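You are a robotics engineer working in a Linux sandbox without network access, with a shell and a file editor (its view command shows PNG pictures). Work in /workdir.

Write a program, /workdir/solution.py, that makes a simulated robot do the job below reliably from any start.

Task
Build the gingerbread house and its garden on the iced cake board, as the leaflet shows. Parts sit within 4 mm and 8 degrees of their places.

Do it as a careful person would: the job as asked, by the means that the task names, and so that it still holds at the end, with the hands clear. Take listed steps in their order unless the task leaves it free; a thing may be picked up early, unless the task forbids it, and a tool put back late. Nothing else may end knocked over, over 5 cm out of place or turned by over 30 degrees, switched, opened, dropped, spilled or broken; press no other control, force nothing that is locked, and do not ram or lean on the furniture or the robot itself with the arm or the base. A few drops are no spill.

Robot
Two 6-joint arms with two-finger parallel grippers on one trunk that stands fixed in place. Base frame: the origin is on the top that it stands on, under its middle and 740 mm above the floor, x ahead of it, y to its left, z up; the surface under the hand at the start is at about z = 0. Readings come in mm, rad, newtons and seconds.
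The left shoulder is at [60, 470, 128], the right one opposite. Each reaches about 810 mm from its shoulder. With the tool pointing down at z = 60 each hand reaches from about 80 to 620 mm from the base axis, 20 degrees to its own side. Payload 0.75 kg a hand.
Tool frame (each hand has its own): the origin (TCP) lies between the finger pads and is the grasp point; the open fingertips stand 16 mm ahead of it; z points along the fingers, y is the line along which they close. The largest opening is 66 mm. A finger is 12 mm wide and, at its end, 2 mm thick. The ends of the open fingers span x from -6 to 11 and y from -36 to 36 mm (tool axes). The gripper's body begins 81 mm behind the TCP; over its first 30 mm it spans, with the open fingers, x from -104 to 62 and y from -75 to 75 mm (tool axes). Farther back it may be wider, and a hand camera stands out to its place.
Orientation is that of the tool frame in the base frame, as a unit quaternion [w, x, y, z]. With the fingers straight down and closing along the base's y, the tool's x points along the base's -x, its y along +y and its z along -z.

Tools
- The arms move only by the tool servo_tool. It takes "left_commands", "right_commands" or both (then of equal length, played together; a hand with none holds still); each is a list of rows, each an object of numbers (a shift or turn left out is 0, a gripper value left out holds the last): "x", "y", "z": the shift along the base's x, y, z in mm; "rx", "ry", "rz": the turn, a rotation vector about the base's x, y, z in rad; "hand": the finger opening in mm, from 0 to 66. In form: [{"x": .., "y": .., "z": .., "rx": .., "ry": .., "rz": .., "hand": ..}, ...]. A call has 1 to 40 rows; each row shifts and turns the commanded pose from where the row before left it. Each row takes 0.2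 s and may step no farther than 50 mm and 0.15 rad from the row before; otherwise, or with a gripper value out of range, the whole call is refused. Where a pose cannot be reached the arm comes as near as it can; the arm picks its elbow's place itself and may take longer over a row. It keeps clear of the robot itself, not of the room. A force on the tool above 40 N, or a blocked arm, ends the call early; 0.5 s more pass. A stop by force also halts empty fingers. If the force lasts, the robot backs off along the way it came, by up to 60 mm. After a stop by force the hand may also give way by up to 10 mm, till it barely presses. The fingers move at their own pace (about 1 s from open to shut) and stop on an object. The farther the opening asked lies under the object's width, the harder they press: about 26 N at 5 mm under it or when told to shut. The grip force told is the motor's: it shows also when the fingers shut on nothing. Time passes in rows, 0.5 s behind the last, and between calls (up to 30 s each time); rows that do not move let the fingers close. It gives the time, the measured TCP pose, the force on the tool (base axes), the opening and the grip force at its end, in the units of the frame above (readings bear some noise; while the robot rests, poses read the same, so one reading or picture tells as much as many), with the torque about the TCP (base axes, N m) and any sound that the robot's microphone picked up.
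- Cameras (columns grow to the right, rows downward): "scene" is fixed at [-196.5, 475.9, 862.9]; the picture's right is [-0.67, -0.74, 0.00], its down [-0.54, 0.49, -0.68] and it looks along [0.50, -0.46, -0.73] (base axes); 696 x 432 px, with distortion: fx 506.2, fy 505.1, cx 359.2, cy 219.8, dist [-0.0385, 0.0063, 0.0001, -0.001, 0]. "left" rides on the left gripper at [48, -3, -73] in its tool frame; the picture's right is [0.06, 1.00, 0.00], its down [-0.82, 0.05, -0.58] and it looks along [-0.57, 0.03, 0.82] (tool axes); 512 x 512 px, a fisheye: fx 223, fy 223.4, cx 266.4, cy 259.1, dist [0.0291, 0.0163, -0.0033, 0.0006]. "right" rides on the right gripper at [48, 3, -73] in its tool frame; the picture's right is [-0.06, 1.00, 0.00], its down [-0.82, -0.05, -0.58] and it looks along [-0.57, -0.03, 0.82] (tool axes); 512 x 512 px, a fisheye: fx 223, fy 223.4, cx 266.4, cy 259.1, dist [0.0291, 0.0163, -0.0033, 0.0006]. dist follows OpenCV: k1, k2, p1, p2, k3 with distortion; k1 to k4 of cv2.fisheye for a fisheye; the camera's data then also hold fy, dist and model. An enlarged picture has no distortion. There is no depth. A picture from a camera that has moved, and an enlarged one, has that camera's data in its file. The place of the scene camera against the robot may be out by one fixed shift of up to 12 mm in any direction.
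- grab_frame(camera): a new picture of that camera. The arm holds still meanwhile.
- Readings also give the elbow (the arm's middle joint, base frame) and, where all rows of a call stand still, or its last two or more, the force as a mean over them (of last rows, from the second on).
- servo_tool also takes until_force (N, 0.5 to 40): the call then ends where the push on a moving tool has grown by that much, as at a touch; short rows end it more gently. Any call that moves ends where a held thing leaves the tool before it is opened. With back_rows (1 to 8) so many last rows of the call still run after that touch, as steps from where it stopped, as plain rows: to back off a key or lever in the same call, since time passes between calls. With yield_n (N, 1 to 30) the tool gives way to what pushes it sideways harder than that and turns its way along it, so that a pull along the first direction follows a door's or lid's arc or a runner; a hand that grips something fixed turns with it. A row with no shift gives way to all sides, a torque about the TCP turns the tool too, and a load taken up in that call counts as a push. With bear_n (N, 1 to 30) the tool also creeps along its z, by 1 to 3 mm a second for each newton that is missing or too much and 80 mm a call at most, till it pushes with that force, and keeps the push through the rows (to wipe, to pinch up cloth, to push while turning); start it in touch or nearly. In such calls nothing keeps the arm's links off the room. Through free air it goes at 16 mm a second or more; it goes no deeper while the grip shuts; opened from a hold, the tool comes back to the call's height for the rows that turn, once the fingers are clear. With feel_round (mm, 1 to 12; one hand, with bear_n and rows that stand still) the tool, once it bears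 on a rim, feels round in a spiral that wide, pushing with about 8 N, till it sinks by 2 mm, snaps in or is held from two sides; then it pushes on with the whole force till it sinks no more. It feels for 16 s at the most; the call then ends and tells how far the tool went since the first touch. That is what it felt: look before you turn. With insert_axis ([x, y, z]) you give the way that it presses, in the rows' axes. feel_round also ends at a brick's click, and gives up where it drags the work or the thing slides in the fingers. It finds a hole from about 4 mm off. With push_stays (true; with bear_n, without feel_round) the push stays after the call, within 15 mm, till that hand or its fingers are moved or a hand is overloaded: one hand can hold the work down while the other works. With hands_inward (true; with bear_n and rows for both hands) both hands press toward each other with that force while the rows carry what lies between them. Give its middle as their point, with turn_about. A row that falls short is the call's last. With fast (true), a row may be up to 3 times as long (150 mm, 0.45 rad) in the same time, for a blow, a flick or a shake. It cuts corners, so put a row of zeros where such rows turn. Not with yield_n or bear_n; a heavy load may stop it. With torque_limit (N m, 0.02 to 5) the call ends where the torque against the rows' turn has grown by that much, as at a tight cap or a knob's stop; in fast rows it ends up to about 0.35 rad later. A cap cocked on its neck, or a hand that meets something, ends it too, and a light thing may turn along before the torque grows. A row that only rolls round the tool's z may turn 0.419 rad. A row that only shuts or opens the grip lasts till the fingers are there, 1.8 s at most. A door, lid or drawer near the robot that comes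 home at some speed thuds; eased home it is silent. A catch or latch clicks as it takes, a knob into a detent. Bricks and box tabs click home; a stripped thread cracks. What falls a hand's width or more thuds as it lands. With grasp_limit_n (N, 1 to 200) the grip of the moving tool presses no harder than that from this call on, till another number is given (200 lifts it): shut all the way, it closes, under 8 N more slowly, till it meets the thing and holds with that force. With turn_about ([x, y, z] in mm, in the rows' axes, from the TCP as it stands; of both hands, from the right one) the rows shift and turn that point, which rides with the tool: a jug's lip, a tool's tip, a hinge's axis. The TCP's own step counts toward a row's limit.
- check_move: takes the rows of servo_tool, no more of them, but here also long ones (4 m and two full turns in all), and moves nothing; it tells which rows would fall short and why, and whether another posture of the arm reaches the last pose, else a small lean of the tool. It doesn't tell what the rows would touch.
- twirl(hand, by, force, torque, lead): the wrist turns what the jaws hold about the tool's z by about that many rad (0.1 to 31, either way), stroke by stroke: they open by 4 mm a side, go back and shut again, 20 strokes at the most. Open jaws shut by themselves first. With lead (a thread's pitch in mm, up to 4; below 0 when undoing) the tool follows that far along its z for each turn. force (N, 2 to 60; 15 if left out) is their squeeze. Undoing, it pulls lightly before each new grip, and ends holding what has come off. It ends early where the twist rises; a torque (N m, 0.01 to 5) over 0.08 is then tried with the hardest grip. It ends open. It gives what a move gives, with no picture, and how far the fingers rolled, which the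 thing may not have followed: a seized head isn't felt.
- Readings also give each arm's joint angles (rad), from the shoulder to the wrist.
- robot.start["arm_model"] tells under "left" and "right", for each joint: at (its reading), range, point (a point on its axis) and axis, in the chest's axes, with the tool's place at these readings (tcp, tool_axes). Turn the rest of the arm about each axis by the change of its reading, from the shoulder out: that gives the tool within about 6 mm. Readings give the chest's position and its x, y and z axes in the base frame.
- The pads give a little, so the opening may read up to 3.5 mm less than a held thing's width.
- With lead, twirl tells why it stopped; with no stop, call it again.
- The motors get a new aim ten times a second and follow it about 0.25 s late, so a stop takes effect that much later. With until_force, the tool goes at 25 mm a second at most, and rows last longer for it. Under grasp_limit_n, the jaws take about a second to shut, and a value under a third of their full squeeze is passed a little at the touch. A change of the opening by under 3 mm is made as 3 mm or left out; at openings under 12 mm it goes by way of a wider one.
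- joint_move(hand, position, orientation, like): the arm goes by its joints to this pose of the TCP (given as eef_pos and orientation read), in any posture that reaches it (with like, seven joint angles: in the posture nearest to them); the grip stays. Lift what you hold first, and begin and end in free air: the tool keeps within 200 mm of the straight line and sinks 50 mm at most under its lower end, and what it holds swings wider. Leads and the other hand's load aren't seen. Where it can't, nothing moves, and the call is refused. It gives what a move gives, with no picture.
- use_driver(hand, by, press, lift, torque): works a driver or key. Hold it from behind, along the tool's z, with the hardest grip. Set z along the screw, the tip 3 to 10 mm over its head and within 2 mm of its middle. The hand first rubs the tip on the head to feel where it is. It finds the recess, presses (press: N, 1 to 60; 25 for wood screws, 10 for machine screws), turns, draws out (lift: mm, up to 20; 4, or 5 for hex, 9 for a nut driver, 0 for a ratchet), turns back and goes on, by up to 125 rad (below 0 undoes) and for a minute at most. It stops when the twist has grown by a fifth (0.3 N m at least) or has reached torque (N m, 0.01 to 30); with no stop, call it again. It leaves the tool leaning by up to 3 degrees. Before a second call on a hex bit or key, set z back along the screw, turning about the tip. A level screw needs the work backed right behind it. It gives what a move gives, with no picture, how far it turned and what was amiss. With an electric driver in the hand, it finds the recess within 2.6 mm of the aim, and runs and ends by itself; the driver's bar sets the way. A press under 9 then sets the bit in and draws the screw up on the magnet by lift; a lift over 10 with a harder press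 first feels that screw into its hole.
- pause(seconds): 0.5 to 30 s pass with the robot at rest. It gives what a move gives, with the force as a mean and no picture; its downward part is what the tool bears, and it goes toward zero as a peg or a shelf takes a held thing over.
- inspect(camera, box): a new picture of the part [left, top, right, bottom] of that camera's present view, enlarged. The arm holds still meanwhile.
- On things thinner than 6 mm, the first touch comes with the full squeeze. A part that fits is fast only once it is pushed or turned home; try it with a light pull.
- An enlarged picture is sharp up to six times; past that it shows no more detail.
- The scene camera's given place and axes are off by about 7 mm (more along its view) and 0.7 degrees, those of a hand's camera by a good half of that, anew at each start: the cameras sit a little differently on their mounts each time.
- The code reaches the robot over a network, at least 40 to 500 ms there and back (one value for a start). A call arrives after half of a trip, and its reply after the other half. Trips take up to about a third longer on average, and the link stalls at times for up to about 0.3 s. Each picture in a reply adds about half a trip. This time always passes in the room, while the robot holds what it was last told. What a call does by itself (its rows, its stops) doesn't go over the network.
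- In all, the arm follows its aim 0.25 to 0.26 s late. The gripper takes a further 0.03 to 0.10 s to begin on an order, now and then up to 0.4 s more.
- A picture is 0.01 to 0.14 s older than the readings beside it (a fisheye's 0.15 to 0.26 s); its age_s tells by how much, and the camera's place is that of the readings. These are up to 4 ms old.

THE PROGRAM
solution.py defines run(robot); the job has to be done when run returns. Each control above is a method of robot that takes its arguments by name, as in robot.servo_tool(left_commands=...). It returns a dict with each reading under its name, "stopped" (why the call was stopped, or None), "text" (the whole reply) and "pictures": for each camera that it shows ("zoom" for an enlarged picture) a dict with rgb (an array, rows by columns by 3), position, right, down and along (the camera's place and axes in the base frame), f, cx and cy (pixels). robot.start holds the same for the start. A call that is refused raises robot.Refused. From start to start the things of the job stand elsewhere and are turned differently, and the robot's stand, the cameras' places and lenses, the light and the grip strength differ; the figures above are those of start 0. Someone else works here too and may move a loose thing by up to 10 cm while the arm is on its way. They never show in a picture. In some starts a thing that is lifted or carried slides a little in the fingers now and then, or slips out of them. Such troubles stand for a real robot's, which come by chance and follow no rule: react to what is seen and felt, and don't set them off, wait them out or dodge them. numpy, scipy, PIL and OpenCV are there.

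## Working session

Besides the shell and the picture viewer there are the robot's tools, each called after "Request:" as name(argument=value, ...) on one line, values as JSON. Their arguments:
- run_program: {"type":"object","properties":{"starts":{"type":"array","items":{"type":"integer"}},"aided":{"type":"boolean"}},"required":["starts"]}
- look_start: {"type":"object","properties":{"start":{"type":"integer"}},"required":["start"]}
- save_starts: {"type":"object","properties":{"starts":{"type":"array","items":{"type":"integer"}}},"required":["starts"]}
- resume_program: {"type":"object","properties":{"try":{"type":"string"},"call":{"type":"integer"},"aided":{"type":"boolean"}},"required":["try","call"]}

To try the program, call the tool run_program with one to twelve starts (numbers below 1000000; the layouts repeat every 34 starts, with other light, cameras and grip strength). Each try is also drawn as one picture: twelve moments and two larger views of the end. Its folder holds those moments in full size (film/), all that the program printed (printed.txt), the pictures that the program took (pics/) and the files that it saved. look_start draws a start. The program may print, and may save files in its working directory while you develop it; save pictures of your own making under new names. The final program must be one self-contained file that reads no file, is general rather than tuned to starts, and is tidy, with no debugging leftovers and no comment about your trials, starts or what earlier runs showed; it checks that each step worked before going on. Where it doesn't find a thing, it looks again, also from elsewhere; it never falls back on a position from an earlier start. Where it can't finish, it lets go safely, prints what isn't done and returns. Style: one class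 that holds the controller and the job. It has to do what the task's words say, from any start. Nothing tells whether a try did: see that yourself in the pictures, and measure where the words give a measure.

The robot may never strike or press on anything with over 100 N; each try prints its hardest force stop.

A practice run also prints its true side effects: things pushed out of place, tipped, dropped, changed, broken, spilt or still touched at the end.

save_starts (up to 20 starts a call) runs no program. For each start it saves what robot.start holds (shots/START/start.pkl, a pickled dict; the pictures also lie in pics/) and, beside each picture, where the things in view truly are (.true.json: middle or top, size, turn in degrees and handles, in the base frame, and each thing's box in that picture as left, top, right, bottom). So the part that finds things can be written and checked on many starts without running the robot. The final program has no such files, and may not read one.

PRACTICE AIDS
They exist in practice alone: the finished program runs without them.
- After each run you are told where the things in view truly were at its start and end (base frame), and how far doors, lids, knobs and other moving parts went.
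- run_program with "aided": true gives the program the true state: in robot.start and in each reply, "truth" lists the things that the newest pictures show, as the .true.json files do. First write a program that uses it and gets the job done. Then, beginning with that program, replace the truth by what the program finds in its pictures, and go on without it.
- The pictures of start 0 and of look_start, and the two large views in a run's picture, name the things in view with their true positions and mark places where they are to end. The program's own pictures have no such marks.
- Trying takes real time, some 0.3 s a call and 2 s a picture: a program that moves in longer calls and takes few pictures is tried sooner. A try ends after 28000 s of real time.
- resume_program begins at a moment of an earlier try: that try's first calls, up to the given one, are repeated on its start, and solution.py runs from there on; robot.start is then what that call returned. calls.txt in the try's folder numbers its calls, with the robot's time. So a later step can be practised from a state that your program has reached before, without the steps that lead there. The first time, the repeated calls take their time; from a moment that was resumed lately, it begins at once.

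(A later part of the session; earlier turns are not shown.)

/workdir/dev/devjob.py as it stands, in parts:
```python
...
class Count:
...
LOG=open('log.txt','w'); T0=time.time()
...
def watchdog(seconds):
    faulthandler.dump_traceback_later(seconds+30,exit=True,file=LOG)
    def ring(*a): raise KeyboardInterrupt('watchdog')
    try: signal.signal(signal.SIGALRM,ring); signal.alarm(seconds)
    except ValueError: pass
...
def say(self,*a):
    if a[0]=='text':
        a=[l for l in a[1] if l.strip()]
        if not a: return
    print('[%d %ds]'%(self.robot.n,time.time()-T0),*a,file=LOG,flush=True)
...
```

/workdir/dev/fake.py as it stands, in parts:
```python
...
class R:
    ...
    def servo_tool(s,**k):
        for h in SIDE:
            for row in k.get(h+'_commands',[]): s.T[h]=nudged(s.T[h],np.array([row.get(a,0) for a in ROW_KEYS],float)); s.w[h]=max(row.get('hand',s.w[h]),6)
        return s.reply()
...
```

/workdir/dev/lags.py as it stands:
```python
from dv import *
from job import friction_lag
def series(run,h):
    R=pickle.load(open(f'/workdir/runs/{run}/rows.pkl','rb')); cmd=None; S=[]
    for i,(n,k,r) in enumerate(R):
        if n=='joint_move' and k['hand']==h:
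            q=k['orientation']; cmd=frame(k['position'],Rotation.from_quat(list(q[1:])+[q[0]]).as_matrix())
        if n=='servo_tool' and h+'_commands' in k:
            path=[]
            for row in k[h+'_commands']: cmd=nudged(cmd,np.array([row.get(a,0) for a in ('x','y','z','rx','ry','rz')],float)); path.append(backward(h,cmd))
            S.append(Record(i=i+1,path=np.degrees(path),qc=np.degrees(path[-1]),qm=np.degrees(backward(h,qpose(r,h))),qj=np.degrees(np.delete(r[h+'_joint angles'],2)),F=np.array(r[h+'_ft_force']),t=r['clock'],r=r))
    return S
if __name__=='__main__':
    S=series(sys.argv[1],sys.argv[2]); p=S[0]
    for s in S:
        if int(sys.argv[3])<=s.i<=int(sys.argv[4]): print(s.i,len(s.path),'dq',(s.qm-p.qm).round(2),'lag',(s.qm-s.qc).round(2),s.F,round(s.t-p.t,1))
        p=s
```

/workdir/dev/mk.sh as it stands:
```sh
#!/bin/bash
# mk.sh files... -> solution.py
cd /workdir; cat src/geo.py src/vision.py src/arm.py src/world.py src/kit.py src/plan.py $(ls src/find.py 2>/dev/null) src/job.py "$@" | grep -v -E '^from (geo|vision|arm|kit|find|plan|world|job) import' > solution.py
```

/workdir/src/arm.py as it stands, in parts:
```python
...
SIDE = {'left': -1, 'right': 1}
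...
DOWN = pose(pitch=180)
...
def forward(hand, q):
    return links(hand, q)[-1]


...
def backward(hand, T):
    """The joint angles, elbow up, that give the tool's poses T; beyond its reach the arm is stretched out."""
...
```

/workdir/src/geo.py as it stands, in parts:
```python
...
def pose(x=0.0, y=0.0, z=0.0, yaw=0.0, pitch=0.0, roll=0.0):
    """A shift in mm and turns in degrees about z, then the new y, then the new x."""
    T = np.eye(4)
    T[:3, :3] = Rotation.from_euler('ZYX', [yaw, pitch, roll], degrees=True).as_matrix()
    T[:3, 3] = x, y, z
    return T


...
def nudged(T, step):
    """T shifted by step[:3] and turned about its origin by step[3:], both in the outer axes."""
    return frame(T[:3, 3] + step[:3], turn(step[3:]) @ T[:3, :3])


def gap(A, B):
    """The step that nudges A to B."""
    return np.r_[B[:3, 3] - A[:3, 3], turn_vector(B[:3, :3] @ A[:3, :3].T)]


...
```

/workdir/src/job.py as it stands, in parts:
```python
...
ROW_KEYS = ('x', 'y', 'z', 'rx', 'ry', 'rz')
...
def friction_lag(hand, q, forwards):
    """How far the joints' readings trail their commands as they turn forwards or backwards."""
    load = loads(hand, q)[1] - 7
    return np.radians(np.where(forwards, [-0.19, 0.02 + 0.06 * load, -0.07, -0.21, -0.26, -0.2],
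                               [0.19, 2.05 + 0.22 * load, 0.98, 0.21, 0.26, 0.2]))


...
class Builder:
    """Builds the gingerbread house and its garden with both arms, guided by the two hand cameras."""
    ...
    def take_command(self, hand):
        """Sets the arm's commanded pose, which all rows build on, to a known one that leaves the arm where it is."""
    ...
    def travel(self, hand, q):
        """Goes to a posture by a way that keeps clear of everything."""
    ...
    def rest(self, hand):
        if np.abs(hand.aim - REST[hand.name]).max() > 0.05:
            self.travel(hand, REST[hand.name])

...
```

```bash
cd /workdir/dev; cat > lags2.py <<'E'
from lags import *
S=series(sys.argv[1],sys.argv[2]); h=sys.argv[2]; p=S[0]; fw=np.ones(6,bool); prev=p.qc
for s in S:
    for q in s.path:
        fw=np.where(np.abs(q-prev)>0.01,q>prev,fw); prev=q
    qm=np.radians(s.qm); lag=friction_lag(h,qm,fw)
    g=gap(forward(h,np.radians(s.qc)),forward(h,qm-lag))
    R=pose(yaw=-SIDE[h]*s.qm[0])[:3,:3]
    if int(sys.argv[3])<=s.i<=int(sys.argv[4]): print(s.i,fw*1,'res',(s.qm-s.qc-np.degrees(lag)).round(2),'pos',(R@g[:3]).round(1),'rot',np.degrees(R@g[3:]).round(2),'qj',(s.qj-s.qm).round(2))
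E
python3 lags2.py 011_start2 left 100 218 | cut -c1-190
```

```text
100 [1 1 1 0 0 1] res [ 0.11 -0.22  0.31  0.16 -0.25 -0.5 ] pos [-0.7 -1.2 -0.1] rot [-0.16 -0.16 -0.56] qj [ 0.05  0.01  0.08 -0.16 -0.06  0.1 ]
101 [1 1 1 0 0 1] res [ 0.19 -0.07  0.37 -0.24 -0.3   0.28] pos [-0.9 -0.5 -1.4] rot [ 0.23 -0.    0.01] qj [-0.03  0.03  0.02  0.06 -0.   -0.05]
102 [1 0 0 0 1 1] res [ 0.09 -0.1  -0.13  0.11  0.17 -0.14] pos [-0.  -1.   1.3] rot [-0.1  -0.06 -0.2 ] qj [ 0.03  0.05  0.03 -0.07  0.02  0.02]
103 [1 1 0 0 0 1] res [-0.07  0.13 -0.26 -0.16  0.16  0.02] pos [0.5 1.1 0.3] rot [0.16 0.03 0.09] qj [-0.   -0.04  0.04  0.03 -0.14 -0.06]
104 [1 1 0 0 0 1] res [ 0.15  0.16 -0.4  -0.27  0.1   0.26] pos [ 1.2 -0.4  0.7] rot [ 0.27 -0.14  0.09] qj [-0.05 -0.03  0.05  0.08 -0.02 -0.04]
109 [0 1 1 0 0 1] res [-0.18  0.2  -0.19  0.05  0.41 -0.06] pos [-0.6  1.4 -0.7] rot [-0.05  0.42  0.13] qj [ 0.07  0.    0.03 -0.12 -0.12  0.03]
110 [0 1 1 0 0 1] res [-0.13  0.42 -0.53 -0.06  0.45  0.06] pos [ 0.6  1.3 -0.8] rot [0.06 0.34 0.19] qj [ 0.07 -0.01  0.09 -0.06 -0.08 -0.01]
111 [0 1 1 0 0 1] res [-0.03  0.38 -0.36 -0.28  0.36  0.33] pos [ 0.2  1.2 -1.4] rot [0.28 0.38 0.34] qj [ 0.02  0.04  0.05 -0.01 -0.1  -0.07]
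114 [0 1 1 1 0 0] res [ 0.07  0.33 -0.35 -0.07  0.38  0.22] pos [ 0.1 -0.4 -1. ] rot [0.07 0.37 0.14] qj [ 0.07  0.04  0.04 -0.06 -0.01 -0.12]
115 [0 1 1 0 0 1] res [ 0.05  0.44 -0.64 -0.17  0.62  0.28] pos [ 0.5  0.1 -0.4] rot [0.17 0.42 0.22] qj [ 0.05 -0.01  0.09  0.03 -0.15 -0.1 ]
116 [0 1 1 0 0 1] res [-0.12  0.4  -0.06  0.1   0.03  0.18] pos [ 0.2  0.7 -3.2] rot [-0.1   0.37  0.31] qj [-0.   -0.03  0.01 -0.02 -0.04 -0.1 ]
117 [0 1 1 0 0 1] res [-0.22  0.45 -0.56 -0.03  0.43 -0.01] pos [ 0.8  2.  -1. ] rot [0.03 0.32 0.21] qj [-0.04 -0.1   0.07 -0.05 -0.08  0.  ]
118 [0 1 1 0 0 1] res [-0.02  0.42 -0.36 -0.25  0.29  0.26] pos [ 0.5  1.  -1.7] rot [0.25 0.34 0.25] qj [-0.01 -0.04  0.05  0.1  -0.13 -0.14]
119 [0 1 1 1 0 0] res [ 0.05  0.31 -0.24 -0.01  0.15 -0.04] pos [ 0.5 -0.4 -1.4] rot [ 0.    0.23 -0.09] qj [ 0.02  0.05  0.11  0.14 -0.11 -0.12]
120 [0 1 1 1 0 0] res [-0.    0.2  -0.33  0.01  0.34 -0.09] pos [ 0.2 -0.  -0. ] rot [-0.02  0.22 -0.08] qj [ 0.06  0.04  0.08  0.02 -0.08 -0.09]
121 [0 1 1 1 0 0] res [-0.02  0.14 -0.29  0.03  0.35 -0.1 ] pos [-0.   0.   0.3] rot [-0.03  0.21 -0.07] qj [ 0.07 -0.03  0.11  0.02 -0.15 -0.08]
122 [0 1 1 1 0 0] res [-0.02  0.06 -0.24  0.01  0.27 -0.09] pos [0.1 0.1 0.7] rot [-0.01  0.09 -0.07] qj [-0.05 -0.03  0.03  0.06  0.04 -0.11]
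123 [0 1 1 0 0 0] res [-0.03  0.04 -0.19 -0.4   0.24 -0.1 ] pos [-0.   1.6  0.7] rot [ 0.39  0.09 -0.13] qj [-0.05  0.08 -0.01  0.06 -0.09 -0.1 ]
124 [0 1 1 0 0 0] res [-0.1   0.29 -0.31 -0.08  0.35 -0.22] pos [ 0.   1.2 -0.9] rot [ 0.07  0.34 -0.13] qj [ 0.03 -0.06  0.05  0.02 -0.1  -0.04]
125 [0 0 0 1 1 0] res [-0.06  0.09 -0.82  0.01  0.58 -0.24] pos [0.8 0.5 3.6] rot [ 0.   -0.16 -0.18] qj [ 0.02 -0.06  0.15  0.1  -0.13  0.  ]
130 [0 0 0 1 1 0] res [-0.07 -0.35 -1.05  0.02  0.52 -0.17] pos [1.3 0.5 8.6] rot [-0.01 -0.88 -0.11] qj [-0.09  0.04 -0.02  0.09  0.03 -0.18]
131 [0 0 1 0 0 0] res [ 0.02  0.09 -0.56 -0.31  0.5   0.3 ] pos [1.2 0.9 2.2] rot [0.29 0.03 0.18] qj [ 0.    0.02 -0.01 -0.1  -0.02 -0.05]
132 [0 0 1 0 0 0] res [ 0.09 -0.36 -0.17 -0.27  0.02 -0.03] pos [1.  0.4 2.8] rot [ 0.25 -0.51 -0.22] qj [ 0.11  0.02 -0.01 -0.14 -0.07  0.13]
134 [0 1 1 0 0 1] res [-0.13 -0.18 -0.24 -0.06  0.2   0.15] pos [0.9 0.9 2.1] rot [ 0.05 -0.22  0.26] qj [-0.01  0.04  0.04  0.09  0.05 -0.02]
135 [0 1 1 0 0 1] res [-0.13  0.06 -0.37  0.03  0.41 -0.06] pos [0.8 0.6 1.4] rot [-0.02  0.1   0.08] qj [ 0.05  0.02 -0.08 -0.02  0.03  0.08]
137 [0 1 1 0 0 1] res [-0.07 -0.31 -0.06 -0.02  0.15  0.14] pos [0.1 0.5 1.9] rot [ 0.03 -0.22  0.2 ] qj [-0.02 -0.01  0.09 -0.1  -0.09  0.06]
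138 [0 1 1 0 0 1] res [-0.18 -0.08 -0.31  0.05  0.29  0.12] pos [0.9 0.8 1.8] rot [-0.04 -0.1   0.34] qj [ 0.01  0.07  0.01 -0.08  0.05 -0.06]
139 [0 1 1 0 0 1] res [-0.31 -0.17 -0.17  0.1   0.27 -0.07] pos [0.2 1.4 1.7] rot [-0.08 -0.08  0.29] qj [ 0.06 -0.04  0.1  -0.07 -0.09 -0.02]
140 [0 1 1 0 0 1] res [-0.12  0.03 -0.39 -0.2   0.39  0.33] pos [1.  1.3 1.6] rot [0.19 0.02 0.36] qj [ 0.11 -0.    0.02 -0.13 -0.09  0.02]
141 [0 1 1 1 0 0] res [ 0.05 -0.01 -0.41  0.01  0.54  0.27] pos [ 0.7 -0.3  1.9] rot [0.   0.11 0.23] qj [-0.04 -0.07  0.05 -0.09 -0.17 -0.11]
142 [0 1 1 1 0 0] res [ 0.03 -0.1   0.03  0.02 -0.07  0.17] pos [ 0.2 -0.2  0.4] rot [-0.01 -0.14  0.15] qj [-0.02  0.01  0.02  0.02  0.04 -0.07]
143 [1 0 0 0 1 1] res [-0.01 -0.24 -0.39 -0.1   0.28  0.29] pos [1.4 0.4 3.2] rot [ 0.09 -0.36  0.26] qj [ 0.11  0.02  0.06 -0.1  -0.06 -0.04]
144 [1 1 0 1 1 1] res [ 0.01  0.26 -0.77  0.09  0.67  0.16] pos [ 1.  -0.4  2. ] rot [-0.08  0.16  0.16] qj [ 0.06  0.03  0.09 -0.03 -0.04 -0.14]
148 [0 1 1 1 0 0] res [ 0.06  0.29 -0.44 -0.14  0.59  0.25] pos [-0.1  0.   0.1] rot [0.14 0.44 0.16] qj [-0.02  0.1  -0.08  0.01 -0.02 -0.03]
149 [0 1 1 1 0 0] res [ 0.11  0.36 -0.43 -0.23  0.52  0.39] pos [ 0.1 -0.  -0.6] rot [0.23 0.46 0.23] qj [-0.04  0.11 -0.03  0.07 -0.04 -0.04]
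152 [0 1 1 1 0 0] res [ 0.13  0.59 -0.36 -0.32  0.34  0.6 ] pos [ 0.5  0.1 -2.8] rot [0.33 0.59 0.41] qj [ 0.01  0.04  0.03  0.08  0.04 -0.2 ]
153 [0 1 1 1 0 0] res [ 0.03  0.63 -0.61 -0.16  0.68  0.17] pos [ 0.5  0.3 -1.7] rot [0.16 0.7  0.1 ] qj [-0.05  0.02 -0.02  0.12 -0.01 -0.06]
154 [1 1 1 0 0 1] res [ 0.32  0.65 -0.73 -0.48  0.91  0.3 ] pos [ 0.2 -0.9 -1.2] rot [ 0.48  0.83 -0.13] qj [-0.04  0.08  0.04  0.12 -0.07 -0.03]
155 [1 1 1 0 0 1] res [ 0.3   0.53 -0.84 -0.42  1.04  0.27] pos [ 0.2 -0.9  0.2] rot [ 0.41  0.74 -0.13] qj [-0.03  0.05  0.1   0.07 -0.11 -0.01]
156 [1 1 1 0 0 1] res [ 0.29  0.35 -0.71 -0.46  0.95  0.26] pos [-0.1 -0.7  0.9] rot [ 0.45  0.6  -0.13] qj [-0.02  0.08 -0.02  0.12  0.01  0.  ]
159 [0 0 0 0 1 1] res [-0.05  0.13 -0.84 -0.37  0.84  0.29] pos [0.6 1.7 3.4] rot [0.36 0.13 0.29] qj [-0.   -0.03  0.16  0.02 -0.16 -0.12]
160 [0 1 1 1 0 0] res [ 0.12  0.78 -0.17 -0.28  0.25  0.1 ] pos [ 0.1  0.1 -5.1] rot [ 0.28  0.86 -0.07] qj [-0.03 -0.01  0.08  0.15 -0.02 -0.18]
161 [0 1 1 1 0 0] res [-0.01  0.7  -0.64  0.03  0.74 -0.  ] pos [ 0.4 -0.  -2.1] rot [-0.03  0.81 -0.01] qj [ 0.   -0.04  0.    0.02 -0.05  0.01]
162 [0 1 1 1 0 0] res [ 0.07  0.73 -0.51 -0.17  0.65  0.2 ] pos [ 0.2  0.  -3. ] rot [0.17 0.88 0.09] qj [-0.05 -0.1   0.09  0.02 -0.18 -0.16]
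165 [0 1 1 1 0 0] res [ 0.14  0.51 -0.54 -0.35  0.63  0.36] pos [ 0.3  0.1 -1.2] rot [0.35 0.61 0.15] qj [-0.02 -0.05  0.03  0.02  0.03 -0.12]
166 [0 1 1 1 0 0] res [ 0.1   0.41 -0.53 -0.3   0.63  0.32] pos [ 0.2  0.2 -0.5] rot [0.29 0.52 0.15] qj [ 0.   -0.1   0.15 -0.03 -0.17 -0.08]
169 [0 0 0 1 1 0] res [ 0.1  -0.24 -0.92 -0.06  0.93  0.27] pos [ 0.3 -0.6  6.7] rot [ 0.05 -0.23  0.15] qj [-0.06  0.04  0.13  0.   -0.06 -0.08]
170 [0 1 1 1 0 0] res [ 0.13  0.61 -0.58 -0.14  0.66  0.31] pos [ 0.4 -0.5 -1.7] rot [0.14 0.7  0.15] qj [-0.01 -0.02  0.07  0.1  -0.03 -0.14]
171 [0 1 1 1 0 0] res [ 0.05  0.51 -0.6  -0.24  0.63  0.3 ] pos [ 0.6  0.5 -0.8] rot [0.24 0.55 0.2 ] qj [-0.   -0.01  0.05  0.04 -0.09 -0.04]
172 [0 1 1 1 0 0] res [ 0.02  0.43 -0.74 -0.2   0.76  0.33] pos [0.7 0.5 0.5] rot [0.2  0.46 0.26] qj [-0.03 -0.03  0.04  0.1  -0.05 -0.05]
173 [0 1 1 1 0 0] res [-0.02  0.36 -0.6  -0.03  0.56  0.32] pos [0.8 0.3 0.3] rot [0.03 0.32 0.32] qj [-0.03 -0.03  0.02  0.06 -0.04 -0.02]
174 [0 1 1 1 0 0] res [-0.01  0.35 -0.62 -0.12  0.61  0.05] pos [0.7 0.5 0.5] rot [0.11 0.34 0.03] qj [ 0.03 -0.1   0.11 -0.01 -0.1   0.  ]
177 [0 1 1 1 0 0] res [ 0.04  0.2  -0.21 -0.17  0.28  0.07] pos [ 0.   0.2 -0.5] rot [ 0.17  0.27 -0.01] qj [ 0.03  0.04 -0.02  0.04 -0.05 -0.1 ]
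178 [0 1 1 1 0 0] res [ 0.01  0.09 -0.4  -0.16  0.33  0.04] pos [0.6 0.5 1.3] rot [ 0.16  0.03 -0.01] qj [-0.07 -0.01  0.01  0.04  0.05 -0.07]
179 [0 1 1 1 0 0] res [-0.    0.05 -0.41 -0.21  0.5   0.04] pos [0.1 0.7 1.7] rot [ 0.2   0.14 -0.01] qj [-0.07 -0.01 -0.    0.09 -0.04 -0.07]
180 [0 1 1 1 0 0] res [-0.05  0.11 -0.45 -0.1   0.53 -0.03] pos [0.2 0.8 1.5] rot [ 0.1   0.19 -0.01] qj [-0.02 -0.06  0.13 -0.02 -0.17  0.  ]
181 [0 1 1 1 0 0] res [-0.05  0.1  -0.3  -0.1   0.4   0.1 ] pos [-0.   0.7  0.8] rot [0.09 0.2  0.11] qj [-0.04  0.    0.03 -0.02 -0.14 -0.11]
182 [0 1 1 1 0 0] res [-0.08  0.12 -0.47 -0.1   0.56  0.07] pos [0.3 0.9 1.5] rot [0.09 0.21 0.11] qj [-0.02 -0.03  0.1  -0.02 -0.06 -0.08]
183 [0 1 1 1 0 0] res [-0.08 -0.1  -0.31 -0.15  0.46  0.08] pos [-0.1  1.1  2.3] rot [0.14 0.06 0.12] qj [-0.02 -0.01 -0.05  0.03 -0.01 -0.08]
184 [0 1 1 1 0 0] res [-0.1  -0.06 -0.34 -0.09  0.62  0.05] pos [-0.5  1.1  2.2] rot [0.09 0.22 0.12] qj [-0.01 -0.01  0.07 -0.03 -0.05 -0.16]
185 [0 1 1 1 0 0] res [-0.14 -0.08 -0.34 -0.14  0.49 -0.09] pos [-0.   1.6  2.3] rot [0.13 0.07 0.01] qj [ 0.03  0.08  0.    0.02 -0.03 -0.01]
186 [0 1 1 1 0 0] res [-0.11 -0.04 -0.31 -0.14  0.42  0.06] pos [0.1 1.3 1.9] rot [0.13 0.07 0.12] qj [-0.01  0.06  0.02  0.02  0.03 -0.15]
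187 [0 1 1 1 0 0] res [-0.14 -0.04 -0.51 -0.14  0.62 -0.08] pos [0.4 1.6 2.9] rot [0.13 0.07 0.01] qj [ 0.02  0.01 -0.06  0.02  0.11  0.  ]
190 [1 0 0 0 1 1] res [ 0.18  0.13 -1.06 -0.47  1.02  0.58] pos [0.8 0.2 4.5] rot [0.45 0.09 0.35] qj [ 0.01 -0.06  0.16 -0.05 -0.08 -0.07]
191 [0 1 1 1 0 0] res [ 0.07  0.48 -0.92 -0.12  0.92  0.36] pos [ 0.9 -0.2  1. ] rot [0.12 0.49 0.26] qj [-0.03 -0.05  0.06 -0.06 -0.02 -0.05]
192 [0 1 1 1 0 0] res [ 0.14  0.52 -1.09 -0.25  1.09  0.66] pos [ 1.1 -0.2  1.6] rot [0.25 0.53 0.46] qj [-0.02 -0.03  0.04 -0.01  0.02 -0.11]
195 [0 1 1 1 0 0] res [ 0.1   0.68 -1.14 -0.24  1.21  0.09] pos [0.9 0.  0.7] rot [ 0.23  0.75 -0.08] qj [-0.07 -0.04  0.06  0.05 -0.03 -0.04]
196 [0 1 1 1 0 0] res [ 0.02  0.78 -1.09 -0.15  1.02  0.23] pos [ 1.4  0.4 -0.4] rot [0.15 0.72 0.16] qj [ 0.   -0.03  0.06  0.05 -0.11 -0.06]
197 [0 1 1 1 0 0] res [ 0.01  0.84 -1.27 -0.1   1.18  0.07] pos [1.7 0.2 0.1] rot [0.1  0.75 0.01] qj [-0.05  0.01 -0.02 -0.06 -0.01 -0.07]
198 [1 1 1 0 0 1] res [ 0.43  0.82 -1.14 -0.57  1.29  0.43] pos [ 0.7 -1.4 -0.5] rot [ 0.57  0.98 -0.13] qj [-0.12 -0.04  0.1   0.04 -0.11 -0.13]
199 [1 1 1 0 0 1] res [ 0.38  0.59 -1.2  -0.53  1.23  0.37] pos [ 1.2 -1.1  1.6] rot [ 0.52  0.62 -0.12] qj [-0.07  0.03  0.02 -0.01 -0.04 -0.06]
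200 [1 1 1 0 0 1] res [ 0.34  0.53 -1.28 -0.48  1.27  0.33] pos [ 1.4 -1.   2.5] rot [ 0.47  0.52 -0.13] qj [-0.03  0.05  0.02  0.05  0.04 -0.01]
203 [1 0 0 0 1 1] res [ 0.4  -0.02 -1.09 -0.52  0.89  0.4 ] pos [ 1.3 -1.3  5.8] rot [ 0.5  -0.21 -0.07] qj [-0.06  0.06  0.06  0.11 -0.07 -0.09]
204 [0 1 1 1 0 0] res [-0.02  0.99 -1.25 -0.1   1.13 -0.04] pos [ 1.8  0.5 -1.2] rot [ 0.09  0.88 -0.06] qj [-0.04 -0.1   0.11 -0.01 -0.2   0.05]
205 [0 1 1 1 0 0] res [ 0.15  1.05 -0.96 -0.33  0.89  0.31] pos [ 1.4 -0.  -3.2] rot [0.32 0.98 0.08] qj [-0.01 -0.03  0.11  0.07 -0.14 -0.12]
206 [0 1 1 1 0 0] res [ 0.07  1.08 -1.06 -0.29  0.9   0.19] pos [ 1.8  0.4 -2.9] rot [0.28 0.93 0.05] qj [-0.06  0.01  0.12  0.04 -0.17 -0.03]
207 [0 1 1 1 0 0] res [ 0.02  1.08 -1.32 -0.15  1.1   0.23] pos [ 2.2  0.4 -1.5] rot [0.15 0.87 0.16] qj [-0.03  0.04 -0.02 -0.   -0.01 -0.1 ]
208 [0 1 1 1 0 0] res [ 0.01  1.07 -1.29 -0.22  1.09  0.3 ] pos [ 2.2  0.7 -1.6] rot [0.21 0.88 0.24] qj [-0.07 -0.05  0.07  0.04 -0.05 -0.03]
211 [0 1 1 1 0 0] res [-0.02  1.14 -1.24 -0.16  0.98  0.38] pos [ 2.4  0.7 -2.4] rot [0.16 0.89 0.35] qj [-0.03 -0.11  0.09  0.05 -0.07 -0.1 ]
212 [1 1 1 0 0 0] res [ 0.28  0.93 -1.02 -0.44  0.77  0.37] pos [ 2.  -0.6 -1.9] rot [ 0.44  0.69 -0.  ] qj [ 0.02 -0.01 -0.08 -0.05 -0.02 -0.01]
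213 [1 1 1 0 0 0] res [ 0.28  0.87 -1.1  -0.44  0.92  0.37] pos [ 1.9 -0.7 -1. ] rot [ 0.43  0.69 -0.01] qj [ 0.02 -0.1   0.2  -0.06 -0.15 -0.06]
214 [1 1 1 0 0 0] res [ 0.2   0.65 -0.88 -0.38  0.81  0.39] pos [ 1.2 -0.3 -0.5] rot [0.38 0.59 0.1 ] qj [ 0.03  0.07  0.01 -0.11 -0.02 -0.08]
215 [1 1 1 0 0 0] res [ 0.21  0.49 -0.8  -0.43  0.74  0.41] pos [ 1.1 -0.2  0.3] rot [0.42 0.44 0.09] qj [ 0.01  0.06  0.03  0.05  0.06 -0.1 ]
218 [1 0 0 0 1 1] res [ 0.28 -0.18 -0.89 -0.46  0.62  0.21] pos [ 1.3 -0.6  6. ] rot [ 0.45 -0.45 -0.14] qj [-0.04  0.08 -0.06  0.12  0.12 -0.11]
```

```bash
cd /workdir; cat > dev/exp_fine.py <<'E'
def run(robot):
    watchdog(900); robot=Count(robot); b=Builder(robot); L,R=b.hands['left'],b.hands['right']
    try:
        for h in (L,R): b.take_command(h)
        for h in (L,R): b.rest(h)
        for h in (L,R): b.travel(h,backward(h.name,pose(320,-SIDE[h.name]*110,190)@DOWN))
        def both(l,r):
            n=max(len(l),len(r)); l=list(l)+[np.zeros(6)]*(n-len(l)); r=list(r)+[np.zeros(6)]*(n-len(r))
            robot.servo_tool(left_commands=[dict(zip(ROW_KEYS,map(float,s))) for s in l],right_commands=[dict(zip(ROW_KEYS,map(float,s))) for s in r])
            for h,ss in ((L,l),(R,r)):
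                for s in ss: h.command=nudged(h.command,s)
        def steps(h,qs):
            T=h.command; out=[]
            for q in qs: N=forward(h.name,q); out.append(gap(T,N)); T=N
            return out
        E=np.eye(6); b.say('A')
        for k,(n,size) in enumerate([(20,.5),(20,.5),(24,1.)]):
            for s in (1,-1):
                for i in range(n): both([E[k]*size*s*(-1 if k==2 else 1)],[E[3+k]*0.002*s])
        b.say('B'); rng=np.random.default_rng(0); q0={h.name:backward(h.name,h.command) for h in (L,R)}
        band=np.radians([.19,1.0,.52,.21,.26,.2])
        def away(): return np.radians(rng.uniform(-1.5,1.5,6))
        def run_both(fl,fr): both(steps(L,[q0['left']+d for d in fl]),steps(R,[q0['right']+d for d in fr]))
        for variant in range(4):
            b.say('variant',variant)
            for i in range(10):
                a=away(); Z=np.zeros(6); ex=np.radians(.35)
                if variant==0: seq=[a,a]+[(band+ex*t)*(-1)**j for j,t in enumerate([1,1,.6,.6,.2,.2,-.2,-.2])]+[Z,Z]
                if variant==1: seq=[a,a]+[x for j,t in enumerate([1,1,.5,.5,0,0]) for x in [(band+ex*t)*(-1)**j]*2]+[Z,Z]
                if variant==2: u=-(2*band+np.radians(.8)); seq=[a,a,u,u,u]+[np.radians(-.8)*t*np.ones(6) for t in (1,.6,.3,.1,0,0,0)]
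                if variant==3: u=-(2*band+np.radians(.8)); seq=[a,a,u,u,u,Z,Z,Z]
                run_both(seq,seq)
        b.say('C')
        for i in range(4): robot.pause(seconds=2)
    except BaseException as e:
        traceback.print_exc(file=LOG); print('FAILED',repr(e))
    print(robot.n,'calls',robot.pics,'pics',round(time.time()-T0),'s'); LOG.flush(); signal.alarm(0); pickle.dump(robot.rows,open('rows.pkl','wb'))
E
dev/mk.sh dev/devjob.py dev/exp_fine.py; timeout 200 python3 dev/fake.py 2 100; tail -5 tmp/fake/log.txt
```

```text
FAILED AttributeError("'R' object has no attribute 'pause'")
174 calls 0 pics 1 s
                       ~~~~~~~~~~~^^^^^^^^^^^
  File "/workdir/solution.py", line 1423, in f
    r=getattr(s.r,n)(**k); s.n+=1; s.pics+=bool(r.get('pictures')); s.last=r
      ~~~~~~~^^^^^^^
AttributeError: 'R' object has no attribute 'pause'
```

Request:
run_program(starts=[2,3], aided=true)

```text
start 2: the program ran to its end; ended at 217 s after 164 calls; force stops 0; side effects: none; picture: runs/012_start2/film.png
truly, at the start (base frame, mm): iced cake board middle [263.0, 14.0, 15.0], turned 86.0 degrees; doorway gable middle [425.0, 392.0, 64.0], turned -90.0 degrees; gingerbread wall middle [360.0, 392.0, 40.0], turned -90.0 degrees; gingerbread roof middle [237.0, 357.0, 22.0], turned 91.0 degrees; window gable middle [425.0, 248.0, 64.0], turned -90.0 degrees; gingerbread wall middle [360.0, 248.0, 40.0], turned -90.0 degrees; gingerbread roof middle [120.0, 271.0, 12.0], turned -85.0 degrees; split-top tree biscuit middle [360.0, -205.0, 41.0], turned -90.0 degrees; pointed tree biscuit middle [425.0, -205.0, 46.0], turned -90.0 degrees; gingerbread fence middle [285.0, -208.0, 27.0], turned -90.0 degrees; candy cane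 middle [360.0, -397.0, 46.0], turned -90.0 degrees; split-top tree biscuit middle [360.0, -295.0, 41.0], turned -90.0 degrees; pointed tree biscuit middle [425.0, -295.0, 46.0], turned -90.0 degrees; gingerbread fence middle [285.0, -303.0, 27.0], turned -90.0 degrees; candy cane middle [425.0, -397.0, 46.0], turned -90.0 degrees; chocolate door biscuit middle [215.0, -205.0, 32.0], turned -90.0 degrees
truly, at the end (base frame, mm): iced cake board middle [263.0, 14.0, 15.0], turned 86.0 degrees; doorway gable middle [425.0, 392.0, 64.0], turned -90.0 degrees; gingerbread wall middle [360.0, 392.0, 40.0], turned -90.0 degrees; gingerbread roof middle [237.0, 357.0, 22.0], turned 91.0 degrees; window gable middle [425.0, 248.0, 64.0], turned -90.0 degrees; gingerbread wall middle [360.0, 248.0, 40.0], turned -90.0 degrees; gingerbread roof middle [120.0, 271.0, 12.0], turned -85.0 degrees; split-top tree biscuit middle [360.0, -205.0, 41.0], turned -90.0 degrees; pointed tree biscuit middle [425.0, -205.0, 46.0], turned -90.0 degrees; gingerbread fence middle [285.0, -208.0, 27.0], turned -90.0 degrees; candy cane middle [360.0, -397.0, 46.0], turned -90.0 degrees; split-top tree biscuit middle [360.0, -295.0, 41.0], turned -90.0 degrees; pointed tree biscuit middle [425.0, -295.0, 46.0], turned -90.0 degrees; gingerbread fence middle [285.0, -303.0, 27.0], turned -90.0 degrees; candy cane middle [425.0, -397.0, 46.0], turned -90.0 degrees; chocolate door biscuit middle [215.0, -205.0, 32.0], turned -90.0 degrees
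FAILED Refused('row 3 steps farther than a row can; nothing moved')
163 calls 0 pics 123 s

start 3: the program ran to its end; ended at 223 s after 164 calls; force stops 0; side effects: none; picture: runs/012_start3/film.png
truly, at the start (base frame, mm): iced cake board middle [302.0, 8.0, 15.0], turned -86.0 degrees; doorway gable middle [433.0, 395.0, 64.0], turned -90.0 degrees; gingerbread wall middle [368.0, 396.0, 40.0], turned -90.0 degrees; gingerbread roof middle [253.0, 397.0, 22.0], turned -90.0 degrees; window gable middle [432.0, 251.0, 64.0], turned -90.0 degrees; gingerbread wall middle [367.0, 252.0, 40.0], turned -90.0 degrees; gingerbread roof middle [254.0, 239.0, 22.0], turned -27.0 degrees; split-top tree biscuit middle [360.0, -205.0, 41.0], turned -90.0 degrees; pointed tree biscuit middle [425.0, -205.0, 46.0], turned -90.0 degrees; gingerbread fence middle [285.0, -208.0, 27.0], turned -90.0 degrees; candy cane middle [360.0, -397.0, 46.0], turned -90.0 degrees; split-top tree biscuit middle [360.0, -295.0, 41.0], turned -90.0 degrees; pointed tree biscuit middle [425.0, -295.0, 46.0], turned -90.0 degrees; gingerbread fence middle [285.0, -303.0, 27.0], turned -90.0 degrees; candy cane middle [425.0, -397.0, 46.0], turned -90.0 degrees; chocolate door biscuit middle [215.0, -205.0, 32.0], turned -90.0 degrees
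truly, at the end (base frame, mm): iced cake board middle [302.0, 8.0, 15.0], turned -86.0 degrees; doorway gable middle [433.0, 395.0, 64.0], turned -90.0 degrees; gingerbread wall middle [368.0, 396.0, 40.0], turned -90.0 degrees; gingerbread roof middle [253.0, 397.0, 22.0], turned -90.0 degrees; window gable middle [432.0, 251.0, 64.0], turned -90.0 degrees; gingerbread wall middle [367.0, 252.0, 40.0], turned -90.0 degrees; gingerbread roof middle [254.0, 239.0, 22.0], turned -27.0 degrees; split-top tree biscuit middle [360.0, -205.0, 41.0], turned -90.0 degrees; pointed tree biscuit middle [425.0, -205.0, 46.0], turned -90.0 degrees; gingerbread fence middle [285.0, -208.0, 27.0], turned -90.0 degrees; candy cane middle [360.0, -397.0, 46.0], turned -90.0 degrees; split-top tree biscuit middle [360.0, -295.0, 41.0], turned -90.0 degrees; pointed tree biscuit middle [425.0, -295.0, 46.0], turned -90.0 degrees; gingerbread fence middle [285.0, -303.0, 27.0], turned -90.0 degrees; candy cane middle [425.0, -397.0, 46.0], turned -90.0 degrees; chocolate door biscuit middle [215.0, -205.0, 32.0], turned -90.0 degrees
FAILED Refused('row 3 steps farther than a row can; nothing moved')
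163 calls 0 pics 127 s
```

```bash
cd /workdir/dev; cat > fine1.py <<'E'
from lags import *
import matplotlib; matplotlib.use('Agg'); import matplotlib.pyplot as plt
fig,ax=plt.subplots(4,2,figsize=(18,14))
for c,h in enumerate(('left','right')):
    S=series(sys.argv[1],h); S=[s for s in S if len(s.path)==1]
    qc=np.array([s.qc for s in S]); qm=np.array([s.qm for s in S])
    C=[forward(h,np.radians(q)) for q in qc]; M=[forward(h,np.radians(q)) for q in qm]
    gc=np.array([gap(C[0],T) for T in C]); gm=np.array([gap(C[0],T) for T in M])
    for j in range(3):
        ax[0,c].plot(gc[:,j],'--',color='C%d'%j); ax[0,c].plot(gm[:,j],'.-',color='C%d'%j)
        ax[1,c].plot(np.degrees(gc[:,3+j]),'--',color='C%d'%j); ax[1,c].plot(np.degrees(gm[:,3+j]),'.-',color='C%d'%j)
    for j in range(6):
        ax[2+j//3,c].plot(qc[:,j]-qc[0,j],'--',color='C%d'%j); ax[2+j//3,c].plot(qm[:,j]-qc[0,j],'.-',color='C%d'%j)
    for a in ax[:,c]: a.grid()
plt.tight_layout(); plt.savefig('/workdir/tmp/p.png',dpi=85)
E
python3 fine1.py 012_start2
```

```text
Traceback (most recent call last):
  File "/workdir/dev/fine1.py", line 2, in <module>
    import matplotlib; matplotlib.use('Agg'); import matplotlib.pyplot as plt
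    ^^^^^^^^^^^^^^^^^
ModuleNotFoundError: No module named 'matplotlib'
```

```bash
cd /workdir/dev; cat > plot.py <<'E'
import cv2,numpy as np
COL=[(200,80,0),(0,120,255),(0,160,0),(0,0,220),(180,0,180),(120,120,0),(0,0,0)]
def panel(series,w=800,h=280,title='',step=None):
    im=np.full((h,w,3),255,np.uint8); ys=np.concatenate([np.asarray(s[0]) for s in series]); lo,hi=ys.min(),ys.max(); hi+=1e-6; n=max(len(s[0]) for s in series)
    Y=lambda y:(h-10-(np.asarray(y)-lo)/(hi-lo)*(h-20)); step=step or 10**np.floor(np.log10((hi-lo)/2))
    for g in np.arange(np.ceil(lo/step)*step,hi,step): cv2.line(im,(30,int(Y(g))),(w,int(Y(g))),(225,225,225)); cv2.putText(im,'%g'%round(g,4),(0,int(Y(g))+3),0,.33,(0,0,0))
    for y,c,dots in series:
        p=np.c_[35+np.arange(len(y))*(w-40)/max(n-1,1),Y(y)]; cv2.polylines(im,[(p*16).astype(np.int32)],False,COL[c],1,cv2.LINE_AA,4)
        if dots:
            for q in p: cv2.circle(im,tuple(q.astype(int)),2,COL[c],-1)
    cv2.putText(im,title,(40,12),0,.45,(0,0,0)); return im
def save(rows,f='/workdir/tmp/p.png'): cv2.imwrite(f,np.vstack([np.hstack(r) for r in rows]))
E
cat > fine1.py <<'E'
from lags import *
from plot import *
cols=[]
for c,h in enumerate(('left','right')):
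    S=series(sys.argv[1],h); S=[s for s in S if len(s.path)==1]
    qc=np.array([s.qc for s in S]); qm=np.array([s.qm for s in S])
    C=[forward(h,np.radians(q)) for q in qc]; M=[forward(h,np.radians(q)) for q in qm]
    gc=np.array([gap(C[0],T) for T in C])*[1,1,1,57.3,57.3,57.3]; gm=np.array([gap(C[0],T) for T in M])*[1,1,1,57.3,57.3,57.3]
    f=lambda a,b,js,t:panel([(a[:,j],j%3,0) for j in js]+[(b[:,j],j%3,1) for j in js],title=h+' '+t)
    cols.append([f(gc,gm,(0,1,2),'xyz'),f(gc,gm,(3,4,5),'rot'),f(qc-qc[0],qm-qc[0],(0,1,2),'q123'),f(qc-qc[0],qm-qc[0],(3,4,5),'q456')])
save(list(zip(*cols)))
E
python3 fine1.py 012_start2
```

```text
(no output)
```

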